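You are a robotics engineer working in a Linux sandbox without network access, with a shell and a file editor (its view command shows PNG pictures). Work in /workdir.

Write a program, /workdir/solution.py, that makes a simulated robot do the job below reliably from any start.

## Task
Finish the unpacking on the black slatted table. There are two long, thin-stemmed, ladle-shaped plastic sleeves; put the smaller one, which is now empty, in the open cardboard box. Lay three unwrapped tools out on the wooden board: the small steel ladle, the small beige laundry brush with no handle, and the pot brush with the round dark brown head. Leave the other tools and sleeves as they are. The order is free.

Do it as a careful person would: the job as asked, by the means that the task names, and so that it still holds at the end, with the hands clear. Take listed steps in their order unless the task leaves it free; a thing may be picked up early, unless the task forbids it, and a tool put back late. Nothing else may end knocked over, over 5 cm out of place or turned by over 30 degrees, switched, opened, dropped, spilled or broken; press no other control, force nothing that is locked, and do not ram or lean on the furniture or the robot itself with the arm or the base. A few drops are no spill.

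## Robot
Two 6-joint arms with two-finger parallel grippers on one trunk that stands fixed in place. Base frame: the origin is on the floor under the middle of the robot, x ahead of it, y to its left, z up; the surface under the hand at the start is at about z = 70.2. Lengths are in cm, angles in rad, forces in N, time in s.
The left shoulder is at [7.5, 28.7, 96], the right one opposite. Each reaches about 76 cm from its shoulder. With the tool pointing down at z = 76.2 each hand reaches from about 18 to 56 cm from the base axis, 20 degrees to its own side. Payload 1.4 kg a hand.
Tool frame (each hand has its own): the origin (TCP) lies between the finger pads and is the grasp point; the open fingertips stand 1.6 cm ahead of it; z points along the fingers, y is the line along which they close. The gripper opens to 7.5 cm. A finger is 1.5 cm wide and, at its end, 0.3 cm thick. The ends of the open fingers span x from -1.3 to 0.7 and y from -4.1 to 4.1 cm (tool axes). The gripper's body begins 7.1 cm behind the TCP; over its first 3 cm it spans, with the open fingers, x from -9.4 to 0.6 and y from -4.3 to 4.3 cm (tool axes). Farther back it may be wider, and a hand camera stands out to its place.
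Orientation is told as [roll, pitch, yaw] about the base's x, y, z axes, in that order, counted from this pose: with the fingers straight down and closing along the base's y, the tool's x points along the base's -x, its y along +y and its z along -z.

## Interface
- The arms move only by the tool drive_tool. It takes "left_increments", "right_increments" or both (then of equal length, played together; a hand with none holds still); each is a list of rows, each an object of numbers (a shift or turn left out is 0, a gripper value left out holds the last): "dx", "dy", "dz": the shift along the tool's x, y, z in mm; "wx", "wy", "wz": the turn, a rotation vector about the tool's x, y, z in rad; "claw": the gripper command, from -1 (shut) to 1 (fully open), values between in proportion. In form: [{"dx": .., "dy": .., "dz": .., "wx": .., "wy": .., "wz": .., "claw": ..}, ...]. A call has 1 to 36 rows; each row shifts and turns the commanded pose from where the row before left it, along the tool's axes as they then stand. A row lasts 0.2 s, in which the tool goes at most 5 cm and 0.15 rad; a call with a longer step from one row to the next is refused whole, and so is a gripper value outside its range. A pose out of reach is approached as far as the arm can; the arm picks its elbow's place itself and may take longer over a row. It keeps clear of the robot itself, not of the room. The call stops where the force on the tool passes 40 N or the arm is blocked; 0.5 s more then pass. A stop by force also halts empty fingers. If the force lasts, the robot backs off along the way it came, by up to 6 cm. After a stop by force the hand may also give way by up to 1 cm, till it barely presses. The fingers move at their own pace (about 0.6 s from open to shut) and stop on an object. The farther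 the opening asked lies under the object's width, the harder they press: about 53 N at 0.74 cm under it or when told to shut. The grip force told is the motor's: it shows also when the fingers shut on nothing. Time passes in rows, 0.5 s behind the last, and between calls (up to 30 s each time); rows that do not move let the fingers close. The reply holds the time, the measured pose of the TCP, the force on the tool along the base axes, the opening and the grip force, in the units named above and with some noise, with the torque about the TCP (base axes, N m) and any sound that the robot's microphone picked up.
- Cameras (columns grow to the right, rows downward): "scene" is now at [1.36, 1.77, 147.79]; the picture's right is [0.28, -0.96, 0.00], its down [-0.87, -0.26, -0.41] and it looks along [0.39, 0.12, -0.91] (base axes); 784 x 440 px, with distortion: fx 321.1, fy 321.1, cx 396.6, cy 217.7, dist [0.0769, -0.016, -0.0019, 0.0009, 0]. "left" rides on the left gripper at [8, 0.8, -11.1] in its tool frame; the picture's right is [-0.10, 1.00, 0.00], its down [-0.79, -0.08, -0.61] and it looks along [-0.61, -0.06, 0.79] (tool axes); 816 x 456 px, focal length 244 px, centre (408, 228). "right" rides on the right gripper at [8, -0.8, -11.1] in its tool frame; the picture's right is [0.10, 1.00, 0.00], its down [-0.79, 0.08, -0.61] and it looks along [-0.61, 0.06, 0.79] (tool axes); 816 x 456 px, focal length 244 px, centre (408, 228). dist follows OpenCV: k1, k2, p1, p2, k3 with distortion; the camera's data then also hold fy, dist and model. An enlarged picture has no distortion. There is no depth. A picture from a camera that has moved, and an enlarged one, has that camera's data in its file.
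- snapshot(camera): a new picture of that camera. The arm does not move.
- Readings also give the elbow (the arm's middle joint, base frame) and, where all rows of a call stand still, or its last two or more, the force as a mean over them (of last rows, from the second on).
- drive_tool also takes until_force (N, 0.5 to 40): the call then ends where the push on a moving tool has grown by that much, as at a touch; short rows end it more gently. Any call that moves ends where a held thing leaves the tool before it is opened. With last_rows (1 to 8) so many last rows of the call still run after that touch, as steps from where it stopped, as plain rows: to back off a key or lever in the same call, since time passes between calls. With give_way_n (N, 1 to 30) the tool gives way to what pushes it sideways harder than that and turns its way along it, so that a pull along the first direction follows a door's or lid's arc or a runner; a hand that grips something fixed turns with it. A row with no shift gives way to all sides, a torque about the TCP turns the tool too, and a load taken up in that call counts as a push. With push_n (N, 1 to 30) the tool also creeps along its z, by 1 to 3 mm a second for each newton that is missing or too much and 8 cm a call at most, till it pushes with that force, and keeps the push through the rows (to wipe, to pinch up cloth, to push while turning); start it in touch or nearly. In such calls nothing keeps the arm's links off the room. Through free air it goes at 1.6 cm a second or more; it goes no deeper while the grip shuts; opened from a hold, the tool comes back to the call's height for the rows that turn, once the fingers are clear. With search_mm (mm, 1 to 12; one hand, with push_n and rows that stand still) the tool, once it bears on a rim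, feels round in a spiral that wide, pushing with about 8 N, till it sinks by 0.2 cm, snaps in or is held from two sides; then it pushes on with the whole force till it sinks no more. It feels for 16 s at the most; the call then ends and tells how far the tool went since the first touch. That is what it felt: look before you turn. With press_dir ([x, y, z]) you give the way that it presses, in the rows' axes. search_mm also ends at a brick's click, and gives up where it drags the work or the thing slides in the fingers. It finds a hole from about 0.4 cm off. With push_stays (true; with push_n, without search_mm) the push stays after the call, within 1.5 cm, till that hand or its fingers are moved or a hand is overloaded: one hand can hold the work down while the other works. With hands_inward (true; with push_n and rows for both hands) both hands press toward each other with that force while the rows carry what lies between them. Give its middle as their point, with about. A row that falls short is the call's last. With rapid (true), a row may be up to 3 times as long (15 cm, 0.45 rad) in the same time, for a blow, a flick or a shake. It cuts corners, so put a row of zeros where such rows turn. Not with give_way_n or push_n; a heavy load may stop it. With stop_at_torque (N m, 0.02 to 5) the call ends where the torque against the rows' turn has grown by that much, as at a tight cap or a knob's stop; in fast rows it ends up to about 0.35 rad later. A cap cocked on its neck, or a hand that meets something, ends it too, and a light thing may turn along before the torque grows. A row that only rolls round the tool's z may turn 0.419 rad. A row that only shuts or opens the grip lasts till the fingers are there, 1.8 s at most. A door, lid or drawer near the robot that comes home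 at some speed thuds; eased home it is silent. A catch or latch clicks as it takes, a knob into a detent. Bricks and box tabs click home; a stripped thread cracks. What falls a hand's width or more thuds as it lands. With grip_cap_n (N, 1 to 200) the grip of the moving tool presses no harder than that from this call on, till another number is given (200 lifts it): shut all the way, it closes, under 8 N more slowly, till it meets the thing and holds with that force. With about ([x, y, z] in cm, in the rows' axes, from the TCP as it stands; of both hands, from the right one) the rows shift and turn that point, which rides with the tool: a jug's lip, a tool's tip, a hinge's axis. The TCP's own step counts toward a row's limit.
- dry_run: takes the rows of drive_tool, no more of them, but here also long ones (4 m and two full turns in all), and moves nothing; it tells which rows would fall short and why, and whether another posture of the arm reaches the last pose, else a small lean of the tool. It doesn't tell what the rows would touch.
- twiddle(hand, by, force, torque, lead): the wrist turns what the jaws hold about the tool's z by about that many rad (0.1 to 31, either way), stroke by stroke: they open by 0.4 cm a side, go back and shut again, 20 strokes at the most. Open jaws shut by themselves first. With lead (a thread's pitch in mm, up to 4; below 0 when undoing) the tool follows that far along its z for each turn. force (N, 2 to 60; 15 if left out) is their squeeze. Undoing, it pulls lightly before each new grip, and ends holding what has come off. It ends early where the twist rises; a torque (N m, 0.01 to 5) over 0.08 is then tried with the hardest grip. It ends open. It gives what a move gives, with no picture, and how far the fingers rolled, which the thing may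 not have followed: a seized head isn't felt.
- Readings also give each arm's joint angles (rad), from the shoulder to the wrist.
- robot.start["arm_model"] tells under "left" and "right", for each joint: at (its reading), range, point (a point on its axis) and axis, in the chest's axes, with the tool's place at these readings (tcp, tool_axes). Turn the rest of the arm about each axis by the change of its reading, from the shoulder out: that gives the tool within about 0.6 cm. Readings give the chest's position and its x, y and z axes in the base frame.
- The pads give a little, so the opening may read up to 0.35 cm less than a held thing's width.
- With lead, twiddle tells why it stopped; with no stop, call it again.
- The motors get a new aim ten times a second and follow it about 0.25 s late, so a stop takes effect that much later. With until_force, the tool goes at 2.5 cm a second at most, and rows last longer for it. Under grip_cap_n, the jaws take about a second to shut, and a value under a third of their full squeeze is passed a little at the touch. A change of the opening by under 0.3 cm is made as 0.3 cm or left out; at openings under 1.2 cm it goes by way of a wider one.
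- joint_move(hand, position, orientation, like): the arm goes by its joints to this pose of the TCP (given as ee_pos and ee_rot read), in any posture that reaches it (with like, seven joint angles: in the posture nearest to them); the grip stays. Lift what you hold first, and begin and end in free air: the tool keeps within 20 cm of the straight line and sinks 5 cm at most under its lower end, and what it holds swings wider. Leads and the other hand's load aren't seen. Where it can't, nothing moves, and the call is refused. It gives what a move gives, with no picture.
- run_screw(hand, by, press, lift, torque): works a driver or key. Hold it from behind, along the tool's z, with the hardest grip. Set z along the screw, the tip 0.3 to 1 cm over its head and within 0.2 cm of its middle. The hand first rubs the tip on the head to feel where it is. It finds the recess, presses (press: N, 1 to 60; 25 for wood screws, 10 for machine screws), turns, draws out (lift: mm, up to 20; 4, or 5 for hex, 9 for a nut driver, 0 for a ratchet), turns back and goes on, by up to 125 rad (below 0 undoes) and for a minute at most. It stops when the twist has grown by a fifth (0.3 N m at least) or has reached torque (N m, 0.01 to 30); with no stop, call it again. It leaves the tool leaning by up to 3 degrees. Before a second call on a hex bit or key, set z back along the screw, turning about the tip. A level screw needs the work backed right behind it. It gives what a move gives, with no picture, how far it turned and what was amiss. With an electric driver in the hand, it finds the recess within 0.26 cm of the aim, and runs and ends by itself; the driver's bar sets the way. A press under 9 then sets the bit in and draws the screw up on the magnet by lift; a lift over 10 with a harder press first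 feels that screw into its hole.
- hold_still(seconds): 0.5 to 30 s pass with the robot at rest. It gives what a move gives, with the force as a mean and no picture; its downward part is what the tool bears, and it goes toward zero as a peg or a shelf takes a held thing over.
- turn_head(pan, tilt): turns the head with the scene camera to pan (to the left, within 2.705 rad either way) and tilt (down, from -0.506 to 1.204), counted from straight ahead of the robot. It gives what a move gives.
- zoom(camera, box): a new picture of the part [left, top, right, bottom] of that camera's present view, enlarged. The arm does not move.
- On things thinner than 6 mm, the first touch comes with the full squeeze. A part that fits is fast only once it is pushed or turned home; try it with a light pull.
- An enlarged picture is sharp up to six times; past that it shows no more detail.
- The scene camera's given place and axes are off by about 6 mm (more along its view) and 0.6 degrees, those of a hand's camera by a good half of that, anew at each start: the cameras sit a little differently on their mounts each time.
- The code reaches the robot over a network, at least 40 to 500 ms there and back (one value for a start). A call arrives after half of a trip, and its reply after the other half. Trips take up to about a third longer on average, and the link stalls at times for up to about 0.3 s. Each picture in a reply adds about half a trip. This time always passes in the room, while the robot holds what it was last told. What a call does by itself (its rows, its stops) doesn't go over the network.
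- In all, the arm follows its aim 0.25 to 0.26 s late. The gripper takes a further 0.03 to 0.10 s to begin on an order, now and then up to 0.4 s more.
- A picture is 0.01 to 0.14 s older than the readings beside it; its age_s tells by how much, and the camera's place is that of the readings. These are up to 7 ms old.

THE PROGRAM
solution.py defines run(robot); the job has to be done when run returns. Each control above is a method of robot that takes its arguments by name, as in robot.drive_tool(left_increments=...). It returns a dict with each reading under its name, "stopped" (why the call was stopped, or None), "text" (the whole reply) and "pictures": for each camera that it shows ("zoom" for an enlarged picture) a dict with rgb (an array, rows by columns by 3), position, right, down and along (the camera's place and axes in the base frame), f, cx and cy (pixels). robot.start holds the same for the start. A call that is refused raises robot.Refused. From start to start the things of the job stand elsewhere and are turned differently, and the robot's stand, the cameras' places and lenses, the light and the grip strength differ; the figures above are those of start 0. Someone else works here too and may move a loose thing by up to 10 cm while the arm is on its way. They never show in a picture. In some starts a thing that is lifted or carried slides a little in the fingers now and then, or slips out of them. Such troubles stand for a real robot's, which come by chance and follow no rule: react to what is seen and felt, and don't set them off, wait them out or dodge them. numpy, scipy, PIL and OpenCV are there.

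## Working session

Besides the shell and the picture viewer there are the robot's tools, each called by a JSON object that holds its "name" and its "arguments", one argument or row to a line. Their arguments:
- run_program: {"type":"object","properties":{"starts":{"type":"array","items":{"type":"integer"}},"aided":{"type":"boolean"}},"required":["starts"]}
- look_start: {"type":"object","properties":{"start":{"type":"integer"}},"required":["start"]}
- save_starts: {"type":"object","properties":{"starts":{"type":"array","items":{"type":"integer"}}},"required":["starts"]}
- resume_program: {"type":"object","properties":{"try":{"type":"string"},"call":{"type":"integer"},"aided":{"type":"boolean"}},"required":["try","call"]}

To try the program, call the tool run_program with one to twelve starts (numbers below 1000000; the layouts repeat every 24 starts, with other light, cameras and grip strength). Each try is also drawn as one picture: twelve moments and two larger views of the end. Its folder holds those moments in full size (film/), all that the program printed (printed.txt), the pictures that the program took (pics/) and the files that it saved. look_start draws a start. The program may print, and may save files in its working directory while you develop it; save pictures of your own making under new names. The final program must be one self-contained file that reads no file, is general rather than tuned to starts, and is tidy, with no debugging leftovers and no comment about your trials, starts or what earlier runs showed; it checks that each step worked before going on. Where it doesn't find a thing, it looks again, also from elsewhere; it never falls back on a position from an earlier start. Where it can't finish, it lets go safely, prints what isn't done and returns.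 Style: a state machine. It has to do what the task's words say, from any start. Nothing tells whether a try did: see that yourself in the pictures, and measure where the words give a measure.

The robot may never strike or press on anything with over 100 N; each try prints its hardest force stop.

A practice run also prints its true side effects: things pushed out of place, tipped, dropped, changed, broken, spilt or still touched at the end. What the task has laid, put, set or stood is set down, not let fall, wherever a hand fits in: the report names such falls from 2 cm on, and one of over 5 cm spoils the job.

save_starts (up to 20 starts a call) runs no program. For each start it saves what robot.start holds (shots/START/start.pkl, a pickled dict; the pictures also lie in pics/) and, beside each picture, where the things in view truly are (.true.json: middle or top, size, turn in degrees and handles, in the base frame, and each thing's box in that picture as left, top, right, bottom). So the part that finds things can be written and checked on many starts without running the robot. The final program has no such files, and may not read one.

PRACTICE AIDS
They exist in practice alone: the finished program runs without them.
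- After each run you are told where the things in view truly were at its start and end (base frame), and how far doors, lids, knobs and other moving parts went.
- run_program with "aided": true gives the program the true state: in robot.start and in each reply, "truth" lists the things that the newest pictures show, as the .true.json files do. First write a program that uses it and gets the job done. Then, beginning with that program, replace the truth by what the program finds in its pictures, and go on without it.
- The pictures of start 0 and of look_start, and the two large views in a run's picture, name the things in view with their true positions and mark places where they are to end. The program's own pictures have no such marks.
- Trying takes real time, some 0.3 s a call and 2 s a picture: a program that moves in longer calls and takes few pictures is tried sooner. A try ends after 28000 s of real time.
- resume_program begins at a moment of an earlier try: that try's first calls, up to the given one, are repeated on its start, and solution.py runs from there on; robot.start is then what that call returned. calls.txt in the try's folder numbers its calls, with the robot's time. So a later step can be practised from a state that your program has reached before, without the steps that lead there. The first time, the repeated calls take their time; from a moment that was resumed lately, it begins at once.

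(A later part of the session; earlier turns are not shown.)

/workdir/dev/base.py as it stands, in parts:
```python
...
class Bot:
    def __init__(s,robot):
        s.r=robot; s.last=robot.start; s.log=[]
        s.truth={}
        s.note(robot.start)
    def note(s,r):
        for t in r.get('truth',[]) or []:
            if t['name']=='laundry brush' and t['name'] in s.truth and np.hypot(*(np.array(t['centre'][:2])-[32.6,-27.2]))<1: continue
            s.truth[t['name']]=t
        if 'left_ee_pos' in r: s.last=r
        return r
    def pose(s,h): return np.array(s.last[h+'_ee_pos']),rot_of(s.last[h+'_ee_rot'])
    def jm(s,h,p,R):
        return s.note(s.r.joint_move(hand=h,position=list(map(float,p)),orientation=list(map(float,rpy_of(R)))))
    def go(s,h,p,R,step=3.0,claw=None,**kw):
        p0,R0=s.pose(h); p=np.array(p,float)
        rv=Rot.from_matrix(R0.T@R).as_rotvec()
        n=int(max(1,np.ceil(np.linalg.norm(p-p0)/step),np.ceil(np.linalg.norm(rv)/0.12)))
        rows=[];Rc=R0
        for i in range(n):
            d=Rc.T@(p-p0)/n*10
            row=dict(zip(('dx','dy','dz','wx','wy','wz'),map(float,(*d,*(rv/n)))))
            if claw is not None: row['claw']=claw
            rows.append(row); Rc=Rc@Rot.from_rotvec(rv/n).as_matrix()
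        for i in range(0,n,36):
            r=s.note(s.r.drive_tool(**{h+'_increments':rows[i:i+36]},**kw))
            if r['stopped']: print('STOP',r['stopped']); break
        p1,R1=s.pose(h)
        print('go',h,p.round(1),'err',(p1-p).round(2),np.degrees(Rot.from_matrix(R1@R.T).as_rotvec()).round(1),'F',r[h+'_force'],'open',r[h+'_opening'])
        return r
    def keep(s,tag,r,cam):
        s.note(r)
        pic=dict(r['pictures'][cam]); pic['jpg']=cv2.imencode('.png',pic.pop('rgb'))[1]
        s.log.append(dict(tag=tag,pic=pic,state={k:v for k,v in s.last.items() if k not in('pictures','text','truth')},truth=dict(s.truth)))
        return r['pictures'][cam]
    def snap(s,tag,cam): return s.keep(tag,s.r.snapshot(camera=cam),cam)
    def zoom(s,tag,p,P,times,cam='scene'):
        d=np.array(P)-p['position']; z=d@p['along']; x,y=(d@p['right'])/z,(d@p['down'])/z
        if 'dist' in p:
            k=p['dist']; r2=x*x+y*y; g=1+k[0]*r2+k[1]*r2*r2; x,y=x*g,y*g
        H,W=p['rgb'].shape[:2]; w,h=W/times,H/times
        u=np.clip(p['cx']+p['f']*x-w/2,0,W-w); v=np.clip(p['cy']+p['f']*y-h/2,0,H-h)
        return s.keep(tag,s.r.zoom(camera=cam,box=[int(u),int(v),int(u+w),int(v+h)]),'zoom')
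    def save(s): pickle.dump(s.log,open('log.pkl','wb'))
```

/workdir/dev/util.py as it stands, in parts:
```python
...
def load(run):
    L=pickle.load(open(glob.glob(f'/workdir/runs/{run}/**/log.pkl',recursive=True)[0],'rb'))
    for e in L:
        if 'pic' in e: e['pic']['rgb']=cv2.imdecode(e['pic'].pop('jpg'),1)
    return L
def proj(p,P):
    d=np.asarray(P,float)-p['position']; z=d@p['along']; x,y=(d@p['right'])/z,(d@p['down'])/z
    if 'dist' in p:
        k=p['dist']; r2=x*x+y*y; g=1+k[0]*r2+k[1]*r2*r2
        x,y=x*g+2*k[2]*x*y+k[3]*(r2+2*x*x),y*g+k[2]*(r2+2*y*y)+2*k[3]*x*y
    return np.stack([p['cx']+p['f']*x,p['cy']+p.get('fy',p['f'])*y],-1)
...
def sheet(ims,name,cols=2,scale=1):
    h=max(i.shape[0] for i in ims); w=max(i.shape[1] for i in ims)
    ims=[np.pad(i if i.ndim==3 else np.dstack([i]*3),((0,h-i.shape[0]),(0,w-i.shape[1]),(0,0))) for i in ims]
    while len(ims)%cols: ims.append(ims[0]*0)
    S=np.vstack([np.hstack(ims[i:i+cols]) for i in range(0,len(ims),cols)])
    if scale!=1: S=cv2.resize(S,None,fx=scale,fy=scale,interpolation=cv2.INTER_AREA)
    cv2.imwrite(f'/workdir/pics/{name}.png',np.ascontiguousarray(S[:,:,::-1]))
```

{"name": "run_program", "arguments": {
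  "starts": [0,1,2,3,4,5,6,7,8,9,10,11],
  "aided": true
}}

```text
start 0: the program crashed; ended at 0 s after 1 calls; force stops 0; side effects: none; picture: runs/009_start0/film.png
truly, at the start (base frame, cm): sauce ladle sleeve middle [59.9, -3.5, 70.9]; dispatch carton middle [34.7, 16.8, 76.7], turned -90.0 degrees; sauce ladle middle [28.4, -12.7, 70.6], turned -1.0 degrees; wooden board middle [40.0, -28.0, 71.3], turned 0.0 degrees; laundry brush middle [61.0, -27.5, 71.4], turned -155.0 degrees; coir pot brush middle [77.7, 27.1, 74.6], turned 16.0 degrees; paper cup middle [55.5, -40.0, 75.8], turned -90.0 degrees
truly, at the end (base frame, cm): sauce ladle sleeve middle [59.9, -3.5, 70.9]; dispatch carton middle [34.7, 16.8, 76.7], turned -90.0 degrees; sauce ladle middle [28.4, -12.7, 70.6], turned -1.0 degrees; wooden board middle [40.0, -28.0, 71.3], turned 0.0 degrees; laundry brush middle [61.0, -27.5, 71.4], turned -155.0 degrees; coir pot brush middle [77.7, 27.1, 74.6], turned 16.0 degrees; paper cup middle [55.5, -40.0, 75.8], turned -90.0 degrees
Traceback (most recent call last):
  File "solution.py", line 79, in run
    b.jm('left',[15,52,104],tool(1.2)); b.jm('right',*(([15,-52,104],tool(-1.2)) if not odd else ([28,-15,104],tool(.6))))
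    ~~~~^^^^^^^^^^^^^^^^^^^^^^^^^^^^^^
  File "solution.py", line 41, in jm
    return s.note(s.r.joint_move(hand=h,position=list(map(float,p)),orientation=list(map(float,rpy_of(R)))))
                  ~~~~~~~~~~~~~~^^^^^^^^^^^^^^^^^^^^^^^^^^^^^^^^^^^^^^^^^^^^^^^^^^^^^^^^^^^^^^^^^^^^^^^^^^^
Refused: it found no way there; nothing moved

start 1: the program crashed; ended at 0 s after 1 calls; force stops 0; side effects: none; picture: runs/009_start1/film.png
truly, at the start (base frame, cm): sauce ladle sleeve middle [45.0, -40.1, 70.9]; dispatch carton middle [48.7, -76.2, 76.7], turned -128.0 degrees; sauce ladle middle [71.6, -58.3, 70.5], turned 134.0 degrees; wooden board middle [76.4, -36.8, 71.3], turned 135.0 degrees; laundry brush middle [47.9, -20.4, 71.4], turned -36.0 degrees; coir pot brush middle [10.8, -49.1, 74.6], turned 151.0 degrees; nylon pot brush middle [17.9, -46.0, 73.9], turned 139.0 degrees; laundry brush sleeve middle [33.0, -27.5, 71.8]; ladle sleeve middle [26.4, -30.2, 71.1]; skimmer middle [16.7, -41.0, 71.3], turned 150.0 degrees; sisal pot brush middle [18.2, -44.2, 71.9], turned 144.0 degrees; wok turner middle [17.7, -36.0, 71.1], turned 145.0 degrees; laundry brush middle [32.6, -27.2, 71.4], turned 137.0 degrees; red-handled pot brush middle [13.7, -49.2, 71.6], turned 156.0 degrees; flat brush middle [43.8, -29.6, 71.5], turned 124.0 degrees; flat brush sleeve middle [44.0, -29.9, 71.0]
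truly, at the end (base frame, cm): sauce ladle sleeve middle [45.0, -40.1, 70.9]; dispatch carton middle [48.7, -76.2, 76.7], turned -128.0 degrees; sauce ladle middle [71.6, -58.3, 70.5], turned 134.0 degrees; wooden board middle [76.4, -36.8, 71.3], turned 135.0 degrees; laundry brush middle [47.9, -20.4, 71.4], turned -36.0 degrees; coir pot brush middle [10.8, -49.1, 74.6], turned 151.0 degrees; nylon pot brush middle [17.9, -46.0, 73.9], turned 139.0 degrees; laundry brush sleeve middle [33.0, -27.5, 71.8]; ladle sleeve middle [26.4, -30.2, 71.1]; skimmer middle [16.7, -41.0, 71.3], turned 150.0 degrees; sisal pot brush middle [18.2, -44.2, 71.9], turned 144.0 degrees; wok turner middle [17.7, -36.0, 71.1], turned 145.0 degrees; laundry brush middle [32.6, -27.2, 71.4], turned 137.0 degrees; red-handled pot brush middle [13.7, -49.2, 71.6], turned 156.0 degrees; flat brush middle [43.8, -29.6, 71.5], turned 124.0 degrees; flat brush sleeve middle [44.0, -29.9, 71.0]
Traceback (most recent call last):
  File "solution.py", line 79, in run
    b.jm('left',[15,52,104],tool(1.2)); b.jm('right',*(([15,-52,104],tool(-1.2)) if not odd else ([28,-15,104],tool(.6))))
    ~~~~^^^^^^^^^^^^^^^^^^^^^^^^^^^^^^
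  File "solution.py", line 41, in jm
    return s.note(s.r.joint_move(hand=h,position=list(map(float,p)),orientation=list(map(float,rpy_of(R)))))
                  ~~~~~~~~~~~~~~^^^^^^^^^^^^^^^^^^^^^^^^^^^^^^^^^^^^^^^^^^^^^^^^^^^^^^^^^^^^^^^^^^^^^^^^^^^
Refused: it found no way there; nothing moved

start 2: the program crashed; ended at 0 s after 1 calls; force stops 0; side effects: none; picture: runs/009_start2/film.png
truly, at the start (base frame, cm): sauce ladle sleeve middle [54.9, -3.5, 70.9]; dispatch carton middle [29.7, 16.8, 76.7], turned -90.0 degrees; sauce ladle middle [29.5, -14.2, 70.8], turned 180.0 degrees; wooden board middle [35.0, -28.0, 71.3], turned 0.0 degrees; laundry brush middle [57.7, -28.2, 71.4], turned -120.0 degrees; coir pot brush middle [72.7, 27.1, 74.6], turned 16.0 degrees; paper cup middle [50.5, -40.0, 75.8], turned -90.0 degrees
truly, at the end (base frame, cm): sauce ladle sleeve middle [54.9, -3.5, 70.9]; dispatch carton middle [29.7, 16.8, 76.7], turned -90.0 degrees; sauce ladle middle [29.5, -14.2, 70.8], turned 180.0 degrees; wooden board middle [35.0, -28.0, 71.3], turned 0.0 degrees; laundry brush middle [57.7, -28.2, 71.4], turned -120.0 degrees; coir pot brush middle [72.7, 27.1, 74.6], turned 16.0 degrees; paper cup middle [50.5, -40.0, 75.8], turned -90.0 degrees
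Traceback (most recent call last):
  File "solution.py", line 79, in run
    b.jm('left',[15,52,104],tool(1.2)); b.jm('right',*(([15,-52,104],tool(-1.2)) if not odd else ([28,-15,104],tool(.6))))
    ~~~~^^^^^^^^^^^^^^^^^^^^^^^^^^^^^^
  File "solution.py", line 41, in jm
    return s.note(s.r.joint_move(hand=h,position=list(map(float,p)),orientation=list(map(float,rpy_of(R)))))
                  ~~~~~~~~~~~~~~^^^^^^^^^^^^^^^^^^^^^^^^^^^^^^^^^^^^^^^^^^^^^^^^^^^^^^^^^^^^^^^^^^^^^^^^^^^
Refused: it found no way there; nothing moved

start 3: the program crashed; ended at 0 s after 1 calls; force stops 0; side effects: none; picture: runs/009_start3/film.png
truly, at the start (base frame, cm): sauce ladle sleeve middle [54.9, -8.5, 70.9]; dispatch carton middle [31.6, 15.2, 76.7], turned -78.0 degrees; sauce ladle middle [23.5, -15.7, 70.6], turned -8.0 degrees; wooden board middle [35.0, -33.0, 71.3], turned 0.0 degrees; laundry brush middle [66.5, -25.4, 71.4], turned -26.0 degrees; coir pot brush middle [72.7, 22.1, 74.6], turned 16.0 degrees; paper cup middle [50.5, -45.0, 75.8], turned -90.0 degrees
truly, at the end (base frame, cm): sauce ladle sleeve middle [54.9, -8.5, 70.9]; dispatch carton middle [31.6, 15.2, 76.7], turned -78.0 degrees; sauce ladle middle [23.5, -15.7, 70.6], turned -8.0 degrees; wooden board middle [35.0, -33.0, 71.3], turned 0.0 degrees; laundry brush middle [66.5, -25.4, 71.4], turned -26.0 degrees; coir pot brush middle [72.7, 22.1, 74.6], turned 16.0 degrees; paper cup middle [50.5, -45.0, 75.8], turned -90.0 degrees
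Traceback (most recent call last):
  File "solution.py", line 79, in run
    b.jm('left',[15,52,104],tool(1.2)); b.jm('right',*(([15,-52,104],tool(-1.2)) if not odd else ([28,-15,104],tool(.6))))
    ~~~~^^^^^^^^^^^^^^^^^^^^^^^^^^^^^^
  File "solution.py", line 41, in jm
    return s.note(s.r.joint_move(hand=h,position=list(map(float,p)),orientation=list(map(float,rpy_of(R)))))
                  ~~~~~~~~~~~~~~^^^^^^^^^^^^^^^^^^^^^^^^^^^^^^^^^^^^^^^^^^^^^^^^^^^^^^^^^^^^^^^^^^^^^^^^^^^
Refused: it found no way there; nothing moved

start 4: the program crashed; ended at 0 s after 1 calls; force stops 0; side effects: none; picture: runs/009_start4/film.png
truly, at the start (base frame, cm): sauce ladle sleeve middle [59.9, -3.5, 70.9]; dispatch carton middle [37.3, 12.5, 76.7], turned -178.0 degrees; sauce ladle middle [29.0, -10.5, 70.6], turned -16.0 degrees; wooden board middle [40.0, -28.0, 71.3], turned 0.0 degrees; laundry brush middle [66.4, -22.5, 71.4], turned -175.0 degrees; paper cup middle [55.5, -40.0, 75.8], turned -90.0 degrees
truly, at the end (base frame, cm): sauce ladle sleeve middle [59.9, -3.5, 70.9]; dispatch carton middle [37.3, 12.5, 76.7], turned -178.0 degrees; sauce ladle middle [29.0, -10.5, 70.6], turned -16.0 degrees; wooden board middle [40.0, -28.0, 71.3], turned 0.0 degrees; laundry brush middle [66.4, -22.5, 71.4], turned -175.0 degrees; paper cup middle [55.5, -40.0, 75.8], turned -90.0 degrees
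Traceback (most recent call last):
  File "solution.py", line 79, in run
    b.jm('left',[15,52,104],tool(1.2)); b.jm('right',*(([15,-52,104],tool(-1.2)) if not odd else ([28,-15,104],tool(.6))))
    ~~~~^^^^^^^^^^^^^^^^^^^^^^^^^^^^^^
  File "solution.py", line 41, in jm
    return s.note(s.r.joint_move(hand=h,position=list(map(float,p)),orientation=list(map(float,rpy_of(R)))))
                  ~~~~~~~~~~~~~~^^^^^^^^^^^^^^^^^^^^^^^^^^^^^^^^^^^^^^^^^^^^^^^^^^^^^^^^^^^^^^^^^^^^^^^^^^^
Refused: it found no way there; nothing moved

start 5: the program crashed; ended at 0 s after 1 calls; force stops 0; side effects: none; picture: runs/009_start5/film.png
truly, at the start (base frame, cm): sauce ladle sleeve middle [59.9, -3.5, 70.9]; dispatch carton middle [38.2, 21.4, 76.7], turned 79.0 degrees; sauce ladle middle [33.1, -9.5, 70.8], turned 19.0 degrees; wooden board middle [40.0, -28.0, 71.3], turned 0.0 degrees; laundry brush middle [67.9, -30.1, 71.4], turned -179.0 degrees; coir pot brush middle [77.7, 27.1, 74.6], turned 16.0 degrees; paper cup middle [55.5, -40.0, 75.8], turned -90.0 degrees
truly, at the end (base frame, cm): sauce ladle sleeve middle [59.9, -3.5, 70.9]; dispatch carton middle [38.2, 21.4, 76.7], turned 79.0 degrees; sauce ladle middle [33.1, -9.5, 70.8], turned 19.0 degrees; wooden board middle [40.0, -28.0, 71.3], turned 0.0 degrees; laundry brush middle [67.9, -30.1, 71.4], turned -179.0 degrees; coir pot brush middle [77.7, 27.1, 74.6], turned 16.0 degrees; paper cup middle [55.5, -40.0, 75.8], turned -90.0 degrees
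Traceback (most recent call last):
  File "solution.py", line 79, in run
    b.jm('left',[15,52,104],tool(1.2)); b.jm('right',*(([15,-52,104],tool(-1.2)) if not odd else ([28,-15,104],tool(.6))))
    ~~~~^^^^^^^^^^^^^^^^^^^^^^^^^^^^^^
  File "solution.py", line 41, in jm
    return s.note(s.r.joint_move(hand=h,position=list(map(float,p)),orientation=list(map(float,rpy_of(R)))))
                  ~~~~~~~~~~~~~~^^^^^^^^^^^^^^^^^^^^^^^^^^^^^^^^^^^^^^^^^^^^^^^^^^^^^^^^^^^^^^^^^^^^^^^^^^^
Refused: it found no way there; nothing moved

start 6: the program crashed; ended at 0 s after 1 calls; force stops 0; side effects: none; picture: runs/009_start6/film.png
truly, at the start (base frame, cm): sauce ladle sleeve middle [54.9, -8.5, 70.9]; dispatch carton middle [38.6, 17.6, 76.7], turned 88.0 degrees; sauce ladle middle [23.8, -9.9, 70.6], turned 20.0 degrees; wooden board middle [35.0, -33.0, 71.3], turned 0.0 degrees; laundry brush middle [60.6, -35.8, 71.4], turned -75.0 degrees; coir pot brush middle [72.7, 22.1, 74.6], turned 16.0 degrees; paper cup middle [50.5, -45.0, 75.8], turned -90.0 degrees
truly, at the end (base frame, cm): sauce ladle sleeve middle [54.9, -8.5, 70.9]; dispatch carton middle [38.6, 17.6, 76.7], turned 88.0 degrees; sauce ladle middle [23.8, -9.9, 70.6], turned 20.0 degrees; wooden board middle [35.0, -33.0, 71.3], turned 0.0 degrees; laundry brush middle [60.6, -35.8, 71.4], turned -75.0 degrees; coir pot brush middle [72.7, 22.1, 74.6], turned 16.0 degrees; paper cup middle [50.5, -45.0, 75.8], turned -90.0 degrees
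Traceback (most recent call last):
  File "solution.py", line 79, in run
    b.jm('left',[15,52,104],tool(1.2)); b.jm('right',*(([15,-52,104],tool(-1.2)) if not odd else ([28,-15,104],tool(.6))))
    ~~~~^^^^^^^^^^^^^^^^^^^^^^^^^^^^^^
  File "solution.py", line 41, in jm
    return s.note(s.r.joint_move(hand=h,position=list(map(float,p)),orientation=list(map(float,rpy_of(R)))))
                  ~~~~~~~~~~~~~~^^^^^^^^^^^^^^^^^^^^^^^^^^^^^^^^^^^^^^^^^^^^^^^^^^^^^^^^^^^^^^^^^^^^^^^^^^^
Refused: it found no way there; nothing moved

start 7: the program crashed; ended at 0 s after 1 calls; force stops 0; side effects: none; picture: runs/009_start7/film.png
truly, at the start (base frame, cm): sauce ladle sleeve middle [54.9, -8.5, 70.9]; dispatch carton middle [31.8, 14.6, 76.7], turned -95.0 degrees; sauce ladle middle [24.1, -12.3, 70.6], turned -3.0 degrees; wooden board middle [35.0, -33.0, 71.3], turned 0.0 degrees; laundry brush middle [60.6, -35.8, 71.4], turned -68.0 degrees; coir pot brush middle [72.7, 22.1, 74.6], turned 16.0 degrees; paper cup middle [50.5, -45.0, 75.8], turned -90.0 degrees
truly, at the end (base frame, cm): sauce ladle sleeve middle [54.9, -8.5, 70.9]; dispatch carton middle [31.8, 14.6, 76.7], turned -95.0 degrees; sauce ladle middle [24.1, -12.3, 70.6], turned -3.0 degrees; wooden board middle [35.0, -33.0, 71.3], turned 0.0 degrees; laundry brush middle [60.6, -35.8, 71.4], turned -68.0 degrees; coir pot brush middle [72.7, 22.1, 74.6], turned 16.0 degrees; paper cup middle [50.5, -45.0, 75.8], turned -90.0 degrees
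Traceback (most recent call last):
  File "solution.py", line 79, in run
    b.jm('left',[15,52,104],tool(1.2)); b.jm('right',*(([15,-52,104],tool(-1.2)) if not odd else ([28,-15,104],tool(.6))))
    ~~~~^^^^^^^^^^^^^^^^^^^^^^^^^^^^^^
  File "solution.py", line 41, in jm
    return s.note(s.r.joint_move(hand=h,position=list(map(float,p)),orientation=list(map(float,rpy_of(R)))))
                  ~~~~~~~~~~~~~~^^^^^^^^^^^^^^^^^^^^^^^^^^^^^^^^^^^^^^^^^^^^^^^^^^^^^^^^^^^^^^^^^^^^^^^^^^^
Refused: it found no way there; nothing moved

start 8: the program crashed; ended at 0 s after 1 calls; force stops 0; side effects: none; picture: runs/009_start8/film.png
truly, at the start (base frame, cm): sauce ladle sleeve middle [59.9, -3.5, 70.9]; dispatch carton middle [35.1, 22.7, 76.7], turned -85.0 degrees; sauce ladle middle [28.7, -12.9, 70.6], turned -22.0 degrees; wooden board middle [40.0, -28.0, 71.3], turned 0.0 degrees; laundry brush middle [71.9, -30.7, 71.4], turned 102.0 degrees; coir pot brush middle [77.7, 27.1, 74.6], turned 16.0 degrees; paper cup middle [55.5, -40.0, 75.8], turned -90.0 degrees
truly, at the end (base frame, cm): sauce ladle sleeve middle [59.9, -3.5, 70.9]; dispatch carton middle [35.1, 22.7, 76.7], turned -85.0 degrees; sauce ladle middle [28.7, -12.9, 70.6], turned -22.0 degrees; wooden board middle [40.0, -28.0, 71.3], turned 0.0 degrees; laundry brush middle [71.9, -30.7, 71.4], turned 102.0 degrees; coir pot brush middle [77.7, 27.1, 74.6], turned 16.0 degrees; paper cup middle [55.5, -40.0, 75.8], turned -90.0 degrees
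Traceback (most recent call last):
  File "solution.py", line 79, in run
    b.jm('left',[15,52,104],tool(1.2)); b.jm('right',*(([15,-52,104],tool(-1.2)) if not odd else ([28,-15,104],tool(.6))))
    ~~~~^^^^^^^^^^^^^^^^^^^^^^^^^^^^^^
  File "solution.py", line 41, in jm
    return s.note(s.r.joint_move(hand=h,position=list(map(float,p)),orientation=list(map(float,rpy_of(R)))))
                  ~~~~~~~~~~~~~~^^^^^^^^^^^^^^^^^^^^^^^^^^^^^^^^^^^^^^^^^^^^^^^^^^^^^^^^^^^^^^^^^^^^^^^^^^^
Refused: it found no way there; nothing moved

start 9: the program crashed; ended at 0 s after 1 calls; force stops 0; side effects: none; picture: runs/009_start9/film.png
truly, at the start (base frame, cm): sauce ladle sleeve middle [54.9, 1.5, 70.9]; dispatch carton middle [28.2, 16.5, 76.7], turned -95.0 degrees; sauce ladle middle [35.5, -8.4, 70.8], turned 171.0 degrees; wooden board middle [35.0, -23.0, 71.3], turned 0.0 degrees; laundry brush middle [56.4, -15.2, 71.4], turned 170.0 degrees; coir pot brush middle [72.7, 32.1, 74.6], turned 16.0 degrees; paper cup middle [50.5, -35.0, 75.8], turned -90.0 degrees
truly, at the end (base frame, cm): sauce ladle sleeve middle [54.9, 1.5, 70.9]; dispatch carton middle [28.2, 16.5, 76.7], turned -95.0 degrees; sauce ladle middle [35.5, -8.4, 70.8], turned 171.0 degrees; wooden board middle [35.0, -23.0, 71.3], turned 0.0 degrees; laundry brush middle [56.4, -15.2, 71.4], turned 170.0 degrees; coir pot brush middle [72.7, 32.1, 74.6], turned 16.0 degrees; paper cup middle [50.5, -35.0, 75.8], turned -90.0 degrees
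Traceback (most recent call last):
  File "solution.py", line 79, in run
    b.jm('left',[15,52,104],tool(1.2)); b.jm('right',*(([15,-52,104],tool(-1.2)) if not odd else ([28,-15,104],tool(.6))))
    ~~~~^^^^^^^^^^^^^^^^^^^^^^^^^^^^^^
  File "solution.py", line 41, in jm
    return s.note(s.r.joint_move(hand=h,position=list(map(float,p)),orientation=list(map(float,rpy_of(R)))))
                  ~~~~~~~~~~~~~~^^^^^^^^^^^^^^^^^^^^^^^^^^^^^^^^^^^^^^^^^^^^^^^^^^^^^^^^^^^^^^^^^^^^^^^^^^^
Refused: it found no way there; nothing moved

start 10: the program crashed; ended at 2 s after 3 calls; force stops 0; side effects: none; picture: runs/009_start10/film.png
truly, at the start (base frame, cm): sauce ladle sleeve middle [54.9, 1.5, 70.9]; dispatch carton middle [26.9, 21.6, 76.7], turned 90.0 degrees; sauce ladle middle [27.4, -7.2, 70.8], turned -23.0 degrees; wooden board middle [35.0, -23.0, 71.3], turned 0.0 degrees; laundry brush middle [58.9, -17.7, 71.4], turned -113.0 degrees; coir pot brush middle [72.7, 32.1, 74.6], turned 16.0 degrees; paper cup middle [50.5, -35.0, 75.8], turned -90.0 degrees; burnt milk pan middle [57.0, -60.0, 75.1], turned -80.0 degrees; oil dish middle [63.5, -36.5, 72.5], turned -90.0 degrees
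truly, at the end (base frame, cm): sauce ladle sleeve middle [54.9, 1.5, 70.9]; dispatch carton middle [26.9, 21.6, 76.7], turned 90.0 degrees; sauce ladle middle [27.4, -7.2, 70.8], turned -23.0 degrees; wooden board middle [35.0, -23.0, 71.3], turned 0.0 degrees; laundry brush middle [58.9, -17.7, 71.4], turned -113.0 degrees; coir pot brush middle [72.7, 32.1, 74.6], turned 16.0 degrees; paper cup middle [50.5, -35.0, 75.8], turned -90.0 degrees; burnt milk pan middle [57.0, -60.0, 75.1], turned -80.0 degrees; oil dish middle [63.5, -36.5, 72.5], turned -90.0 degrees
go left [ 27.   31.4 102. ] err [ -2.99   0.   -14.73] [  6.2 -38.5 -14.4] F [-0.7, -0.4, -0.1] open 7.49
go right [ 27.8 -31.2 102. ] err [ -3.     0.   -14.22] [ -5.5 -40.3  15.5] F [0.7, 0.3, -0.6] open 7.49
Traceback (most recent call last):
  File "solution.py", line 79, in run
    b.jm('left',[15,52,104],tool(1.2)); b.jm('right',*(([15,-52,104],tool(-1.2)) if not odd else ([28,-15,104],tool(.6))))
    ~~~~^^^^^^^^^^^^^^^^^^^^^^^^^^^^^^
  File "solution.py", line 41, in jm
    return s.note(s.r.joint_move(hand=h,position=list(map(float,p)),orientation=list(map(float,rpy_of(R)))))
                  ~~~~~~~~~~~~~~^^^^^^^^^^^^^^^^^^^^^^^^^^^^^^^^^^^^^^^^^^^^^^^^^^^^^^^^^^^^^^^^^^^^^^^^^^^
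Refused: it found no way there; nothing moved

start 11: the program crashed; ended at 0 s after 1 calls; force stops 0; side effects: none; picture: runs/009_start11/film.png
truly, at the start (base frame, cm): sauce ladle sleeve middle [59.9, -3.5, 70.9]; dispatch carton middle [32.2, 18.0, 76.7], turned 80.0 degrees; sauce ladle middle [28.8, -11.6, 70.6], turned -13.0 degrees; wooden board middle [40.0, -28.0, 71.3], turned 0.0 degrees; laundry brush middle [63.9, -19.6, 71.4], turned 174.0 degrees; paper cup middle [55.5, -40.0, 75.8], turned -90.0 degrees
truly, at the end (base frame, cm): sauce ladle sleeve middle [59.9, -3.5, 70.9]; dispatch carton middle [32.2, 18.0, 76.7], turned 80.0 degrees; sauce ladle middle [28.8, -11.6, 70.6], turned -13.0 degrees; wooden board middle [40.0, -28.0, 71.3], turned 0.0 degrees; laundry brush middle [63.9, -19.6, 71.4], turned 174.0 degrees; paper cup middle [55.5, -40.0, 75.8], turned -90.0 degrees
Traceback (most recent call last):
  File "solution.py", line 79, in run
    b.jm('left',[15,52,104],tool(1.2)); b.jm('right',*(([15,-52,104],tool(-1.2)) if not odd else ([28,-15,104],tool(.6))))
    ~~~~^^^^^^^^^^^^^^^^^^^^^^^^^^^^^^
  File "solution.py", line 41, in jm
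    return s.note(s.r.joint_move(hand=h,position=list(map(float,p)),orientation=list(map(float,rpy_of(R)))))
                  ~~~~~~~~~~~~~~^^^^^^^^^^^^^^^^^^^^^^^^^^^^^^^^^^^^^^^^^^^^^^^^^^^^^^^^^^^^^^^^^^^^^^^^^^^
Refused: it found no way there; nothing moved
```

```bash
cd /workdir/dev; cat > kin.py <<'E'
import cv2
import numpy as np
from scipy.spatial.transform import Rotation as Rot
UP=np.array([0,0,1.0])
DOWN_AXES=np.diag([-1.0,1.0,-1.0])
def rot_of(rpy): return Rot.from_euler('xyz',rpy).as_matrix()@DOWN_AXES
def rpy_of(R): return Rot.from_matrix(R@DOWN_AXES).as_euler('xyz')
def tool(yaw,lean=0.0,roll=0.0):
    return Rot.from_euler('xyz',[roll,-lean,yaw]).as_matrix()@DOWN_AXES
def wrap(a): return (a+np.pi)%(2*np.pi)-np.pi
L1,L2,L3,OFF=26.4,25.22,7.39,np.array([4.4,0,16.65])
LO=np.array([-2.5,-1.5,.38,-1.5,-1.45,-2.02]); HI=np.array([2.5,2.0,3.0,1.5,1.45,2.02])
def ik(hand,p,R):
    base=np.array([6,30 if hand=='left' else -30,96.0])
    w=np.asarray(p)-R@OFF-base
    az=np.arctan2(w[1],w[0]); er=np.array([np.cos(az),np.sin(az),0]); et=np.cross(UP,er)
    z=R[:,2]; side=np.arcsin(np.clip(z@et,-1,1))
    phi=np.arctan2(z@er,z[2])%(2*np.pi)
    r=w@er-2-L3*np.sin(phi); h=w[2]-L3*np.cos(phi)
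    d=np.hypot(r,h)
    bend=np.arccos(np.clip((d*d-L1*L1-L2*L2)/(2*L1*L2),-1,np.cos(.14)))
    q2=np.arctan2(r,h)-np.arctan2(L2*np.sin(bend),L1+L2*np.cos(bend))
    q4=bend+0.2403; q5=phi-q2-q4
    n5=-np.cos(phi)*er+np.sin(phi)*UP
    roll=np.arctan2(np.cross(-n5,R[:,0])@z,-n5@R[:,0])
    return np.array([az,q2,q4,q5,side,roll]),L1+L2-d
def fk(hand,q):
    az,q2,q4,q5,side,roll=q
    er=np.array([np.cos(az),np.sin(az),0]); et=np.cross(UP,er)
    d=lambda a:np.sin(a)*er+np.cos(a)*UP
    phi=q2+q4+q5
    w=np.array([6,30 if hand=='left' else -30,96.0])+2*er+L1*d(q2)+L2*d(q2+q4-.2403)+L3*d(phi)
    z=np.cos(side)*d(phi)+np.sin(side)*et; x0=d(phi+np.pi/2)
    x=np.cos(roll)*x0+np.sin(roll)*np.cross(z,x0)
    R=np.column_stack([x,np.cross(z,x),z])
    return w+R@OFF,R
E
python3 - <<'E'
import re
s=open('/workdir/dev/base.py').read()
a=s.index('    def jm('); b=s.index('    def keep(')
new='''    def jm(s,h,p,R):
        s.aim[h]=(np.array(p,float),R)
        return s.note(s.r.joint_move(hand=h,position=list(map(float,p)),orientation=list(map(float,rpy_of(R)))))
    def park(s,h,az=1.2):
        s.jm(h,*fk(h,[az*(1 if h=='left' else -1),0,1.7,1.1,0,0]))
    def go(s,h,p,R,step=3.0,claw=None,quiet=False,**kw):
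        p0,R0=s.aim[h]; p=np.array(p,float)
        rv=Rot.from_matrix(R0.T@R).as_rotvec()
        n=int(max(1,np.ceil(np.linalg.norm(p-p0)/step),np.ceil(np.linalg.norm(rv)/(0.04*step))))
        rows=[];pc,Rc=p0,R0
        for i in range(1,n+1):
            pn,Rn=fk(h,np.clip(ik(h,p0+(p-p0)*i/n,R0@Rot.from_rotvec(rv*i/n).as_matrix())[0],LO,HI))
            row=dict(zip(('dx','dy','dz','wx','wy','wz'),map(float,(*(Rc.T@(pn-pc)*10),*Rot.from_matrix(Rc.T@Rn).as_rotvec()))))
            if claw is not None: row['claw']=claw
            rows.append(row); pc,Rc=pn,Rn
        s.aim[h]=(pc,Rc)
        for i in range(0,n,36):
            r=s.note(s.r.drive_tool(**{h+'_increments':rows[i:i+36]},**kw))
            if r['stopped']: print('STOP',r['stopped']); s.aim[h]=s.pose(h); break
        p1,R1=s.pose(h)
        if not quiet: print('go',h,p.round(1),'err',(p1-p).round(2),np.degrees(Rot.from_matrix(R1@R.T).as_rotvec()).round(1),'F',r[h+'_force'],'open',r[h+'_opening'],r[h+'_finger_force'])
        return r
'''
s=s[:a]+new+s[b:]
s=s.replace("s.truth={}","s.truth={}; s.aim={h:s.pose(h) for h in('left','right')}")
open('/workdir/dev/base.py','w').write(s)
E
python3 - <<'E'
import sys; sys.path.insert(0,'/workdir/dev')
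from kin import *
q=np.array([.4,.3,1.2,.9,.3,-.7]); p,R=fk('left',q); print(ik('left',p,R),np.linalg.det(R)); print(fk('left',[1.2,0,1.7,1.1,0,0]))
E
cat > exp3.py <<'E'
def minlean(h,P,yaw,lo=0):
    for d in range(lo,60,2):
        q,m=ik(h,P,tool(yaw,np.radians(d)))
        if q is not None and m>0.6: return np.radians(d)
def run(robot):
    b=Bot(robot)
    b.park('left'); b.park('right')
    b.note(robot.turn_head(pan=0.0,tilt=1.0))
    p=b.snap('scene','scene')
    T=b.truth; B=np.array(T['wooden board']['centre'])
    def claw(h,c,**kw):
        r=b.note(robot.drive_tool(**{h+'_increments':[{'claw':c}]+[{}]*2},**kw)); print('claw',c,r[h+'_opening'],r[h+'_finger_force'],r['stopped'])
    def tr(n): print('   TRUE',*[v for k,v in T[n].items() if k not in('name','size')])
    U=np.array([0,0,1.])
    for q in([.5,0,1.7,0,0,0],[.5,0,1.7,0,0,1.57],[.5,0,1.7,0,1.2,1.57]):
        P,R=fk('left',q); b.jm('left',P,R); b.note(robot.turn_head(pan=1.0,tilt=.7)); p1=b.snap('x','scene'); b.zoom('g',p1,P-R[:,2]*8,2.5)
    b.park('left'); b.note(robot.turn_head(pan=0.0,tilt=1.0))
    S=np.array(T['sauce ladle sleeve']['centre']); P=np.array([S[0]+1,S[1]+.2,72.7]); l=minlean('right',P,0.06)+.03; R=tool(0.06,l)
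    C=np.array(T['dispatch carton']['centre']); R2=tool(np.pi/2,l); Q=np.array([C[0],C[1]+4,73.5])
    b.go('right',[35,-25,98],tool(0,.3),quiet=1); b.go('right',P+[-2,0,18],R,claw=0.4,quiet=1)
    b.go('right',P+[0,0,5],R,quiet=1); b.go('right',P,R,step=1)
    claw('right',-1,grip_cap_n=8); b.snap('h','right'); tr('sauce ladle sleeve')
    b.go('right',P+[0,0,5],R,step=1); b.snap('h','right'); tr('sauce ladle sleeve')
    A=P+[-3,0,21]; b.go('right',A,R,step=2); b.snap('h','right');  tr('sauce ladle sleeve')
    for f in (.2,.4,.6,.8,1):
        b.go('right',A+(Q+U*20-A)*f,tool(.06+1.51*f,l),step=1.5); b.snap('h','right');  tr('sauce ladle sleeve')
    b.go('right',Q,R2,step=1.5); b.snap('h','right');tr('sauce ladle sleeve'); claw('right',.2); b.go('right',Q+[0,0,20],R2); b.snap('h','right');tr('sauce ladle sleeve')
    t=T['laundry brush']; P=np.array(t['centre']); P[2]=72.6+1.7; l=minlean('right',P,0,32); R=tool(0,l)
    b.go('right',P+U*18,R,claw=-.4,quiet=1); b.go('right',P+U*2,R)
    for dz in (1,.5,0,-.5): b.go('right',P+U*dz,R,step=.5)
    for dx in (2,4,6,8): b.go('right',P+[-dx,0,-.5],R,step=.7); b.snap('d','right'); tr('laundry brush')
    b.go('right',P+[-8,0,6],R); b.snap('d','right'); tr('laundry brush')
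    b.save()
E
cat kin.py base.py exp3.py > ../solution.py
```

```text
(array([ 0.4,  0.3,  1.2,  0.9,  0.3, -0.7]), np.float64(5.8265069034704595)) 0.9999999999999996
(array([ 17.22289337,  58.86698339, 101.0711164 ]), array([[-0.34142157, -0.93203909,  0.12138555],
       [-0.87818805,  0.36235775,  0.31222205],
       [-0.33498815,  0.        , -0.94222234]]))
```

{"name": "run_program", "arguments": {
  "starts": [0],
  "aided": true
}}

```text
start 0: the program ran to its end; ended at 71 s after 59 calls; force stops 0; side effects: none; picture: runs/010_start0/film.png
truly, at the start (base frame, cm): sauce ladle sleeve middle [59.9, -3.5, 70.9]; dispatch carton middle [34.7, 16.8, 76.7], turned -90.0 degrees; sauce ladle middle [28.4, -12.7, 70.6], turned -1.0 degrees; wooden board middle [40.0, -28.0, 71.3], turned 0.0 degrees; laundry brush middle [61.0, -27.5, 71.4], turned -155.0 degrees; coir pot brush middle [77.7, 27.1, 74.6], turned 16.0 degrees; paper cup middle [55.5, -40.0, 75.8], turned -90.0 degrees
truly, at the end (base frame, cm): sauce ladle sleeve middle [36.2, 19.2, 71.7]; dispatch carton middle [34.7, 16.8, 76.7], turned -90.0 degrees; sauce ladle middle [28.4, -12.7, 70.6], turned -1.0 degrees; wooden board middle [39.9, -28.0, 71.3], turned 0.0 degrees; laundry brush middle [55.8, -27.9, 71.4], turned -156.0 degrees; coir pot brush middle [77.7, 27.1, 74.6], turned 16.0 degrees; paper cup middle [55.5, -40.0, 75.8], turned -90.0 degrees; oil dish middle [68.5, -41.5, 72.5], turned -90.0 degrees; flat brush sleeve middle [67.8, -10.0, 71.0]; burnt milk pan middle [62.0, -65.0, 75.1], turned -80.0 degrees; laundry brush sleeve middle [77.3, -3.9, 71.8]; ladle sleeve middle [79.9, 2.7, 71.1]
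7 -0.82] [-0.7  0.7 -0.8] F [-0.1, -0.4, -1.0] open 0.2 11.7
   TRUE [49.2, 4.5, 90.2] [[58.3, 10.5, 89.3], [56.9, 12.3, 89.6], [39.5, -0.8, 88.1], [44.5, -5.4, 89.4]] 92.6
go right [44.  11.2 93.6] err [ 0.12 -0.18 -0.45] [-0.6  0.2 -1. ] F [0.8, -0.9, -1.3] open 0.2 11.9
   TRUE [44.9, 9.2, 90.4] [[51.3, 17.9, 89.5], [49.4, 19.1, 89.9], [37.7, 0.9, 88.4], [44.1, -1.6, 89.4]] 92.8
go right [39.3 16.  93.5] err [0.33 0.01 0.48] [ 0.2 -0.5 -0.6] F [-6.2, -7.9, -3.2] open 0.2 12.3
   TRUE [40.9, 14.2, 91.2] [[44.9, 24.0, 90.2], [42.8, 24.9, 90.6], [36.4, 4.1, 89.1], [43.3, 3.8, 90.0]] 93.7
go right [34.7 20.8 93.5] err [ 0.04 -0.45  0.4 ] [ 0.3 -0.6 -0.8] F [-2.5, -5.8, 0.0] open 0.2 11.9
   TRUE [35.5, 18.3, 90.8] [[40.7, 9.1, 89.5], [36.7, 28.8, 89.9], [34.4, 29.0, 90.2], [34.0, 7.2, 89.2]] 93.3
go right [34.7 20.8 73.5] err [0.13 0.35 0.79] [ 0.3 -0.5 -0.4] F [0.9, 2.8, 0.1] open 0.2 11.9
   TRUE [36.2, 19.1, 71.9] [[42.5, 10.4, 71.3], [37.2, 29.9, 70.9], [34.9, 30.0, 71.0], [33.7, 7.8, 71.3]] 73.9
claw 0.2 4.53 0.1 None
go right [34.7 20.8 93.5] err [ 0.   -0.42  0.23] [ 0.5 -0.9 -0. ] F [-4.5, -7.0, -1.3] open 4.53 0.0
   TRUE [36.2, 19.2, 71.7] [[42.3, 10.0, 71.4], [37.1, 30.3, 70.9], [34.8, 30.4, 70.9], [33.7, 7.8, 71.5]] 73.5
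go right [ 61.  -27.5  76.3] err [0.26 0.28 1.04] [ 0.2 -0.7  0.6] F [-2.3, 0.2, 2.0] open 2.33 0.0
go right [ 61.  -27.5  75.3] err [0.31 0.31 1.08] [ 0.2 -0.8  0.6] F [0.7, 0.0, 2.3] open 2.33 0.1
go right [ 61.  -27.5  74.8] err [0.17 0.21 0.76] [ 0.2 -0.3  0.6] F [-3.4, 0.0, 3.1] open 2.33 0.0
go right [ 61.  -27.5  74.3] err [0.3  0.27 0.91] [ 0.2 -0.7  0.6] F [-0.6, 0.2, 1.7] open 2.33 0.0
go right [ 61.  -27.5  73.8] err [0.38 0.22 1.18] [ 0.3 -0.9  0.5] F [-0.4, 0.2, 2.2] open 2.33 0.0
go right [ 59.  -27.5  73.8] err [1.66 0.22 1.23] [ 0.3 -3.4  0.5] F [6.8, 1.1, -0.8] open 2.3 0.1
   TRUE [60.4, -27.6, 71.4] -155.0 0 [70.2, 72.6]
go right [ 57.  -27.5  73.8] err [1.68 0.19 1.2 ] [ 0.3 -3.4  0.6] F [5.9, -1.3, -0.4] open 2.3 0.0
   TRUE [58.4, -27.7, 71.4] -155.0 0 [70.2, 72.6]
go right [ 55.  -27.5  73.8] err [1.75 0.11 1.18] [ 0.3 -3.4  0.6] F [4.2, -0.3, 1.3] open 2.3 0.0
   TRUE [56.5, -27.8, 71.4] -155.0 0 [70.2, 72.6]
go right [ 53.  -27.5  73.8] err [1.84 0.04 1.21] [ 0.3 -4.   0.5] F [5.4, -0.1, -1.9] open 2.3 0.1
   TRUE [55.8, -27.9, 71.4] -156.0 0 [70.2, 72.6]
go right [ 53.  -27.5  80.3] err [-0.33 -0.07 -0.72] [0.1 0.9 0.3] F [1.8, -0.9, -2.9] open 2.33 0.1
   TRUE [55.8, -27.9, 71.4] -156.0 0 [70.2, 72.6]
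```

```bash
cd /workdir/dev; head -10 ../runs/010_start0/printed.txt | cut -c1-200; python3 - <<'E'
from util import *
from kin import *
L=load('010_start0')
ims=[]
for e in L:
    if e['tag']=='g':
        p=e['pic']; im=(255*(p['rgb']/255.)**.5).astype(np.uint8); P=np.array(e['state']['left_ee_pos']); R=rot_of(e['state']['left_ee_rot'])
        for x in(-9.4,.6):
          for y in(-4.3,4.3):
            for z in(-7.1,-10.1): cv2.circle(im,tuple(proj(p,P+R@[x,y,z]).astype(int)),2,(255,0,0),-1)
        for q in([8,.8,-11.1],[0,0,0],[0,3.9,1.6],[0,-3.9,1.6],[-4.4,0,-16.65]): cv2.circle(im,tuple(proj(p,P+R@q).astype(int)),2,(0,255,0),-1)
        ims.append(im)
H=[e for e in L if e['tag']=='h']
sheet(ims+[H[7]['pic']['rgb']],'a',2,1)
E
```

```text
go right [60.9 -3.3 72.7] err [-0.05  0.09  0.47] [-0.   0.  -0.3] F [-1.5, 0.1, 0.7] open 5.3 0.0
claw -1 0.2 12.0 None
   TRUE [60.0, -3.9, 71.2] [[71.2, -3.0, 70.3], [49.5, 0.3, 71.3], [49.2, -7.5, 71.2], [71.2, -5.4, 70.3]] 73.2
go right [60.9 -3.3 77.7] err [-0.49  0.04 -1.25] [-0.4  1.1  0.2] F [-5.1, -2.8, -1.3] open 0.2 11.8
   TRUE [59.5, -4.3, 74.1] [[70.6, -5.3, 73.3], [70.6, -3.0, 73.4], [48.6, -1.4, 73.1], [48.8, -8.2, 74.0]] 76.2
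go right [57.9 -3.3 93.7] err [ 0.1  -0.21  0.38] [ 0.2 -0.5  0.4] F [-2.7, -2.1, 0.1] open 0.2 11.2
   TRUE [57.0, -4.8, 91.4] [[68.0, -5.7, 90.8], [68.0, -3.4, 91.0], [46.2, -2.5, 89.4], [46.6, -9.2, 90.6]] 93.6
go right [53.3  1.5 93.7] err [ 0.17 -0.19 -0.83] [-0.7  0.9 -0.8] F [5.5, 4.0, -0.1] open 0.2 11.8
   TRUE [53.4, -0.2, 90.3] [[64.0, 2.4, 89.5], [63.4, 4.6, 89.6], [42.4, -1.8, 88.5], [45.4, -7.9, 89.7]] 92.6
go right [48.6  6.3 93.6] err [ 0.12 -0.17 -0.82] [-0.7  0.7 -0.8] F [-0.1, -0.4, -1.0] open 0.2 11.7
```

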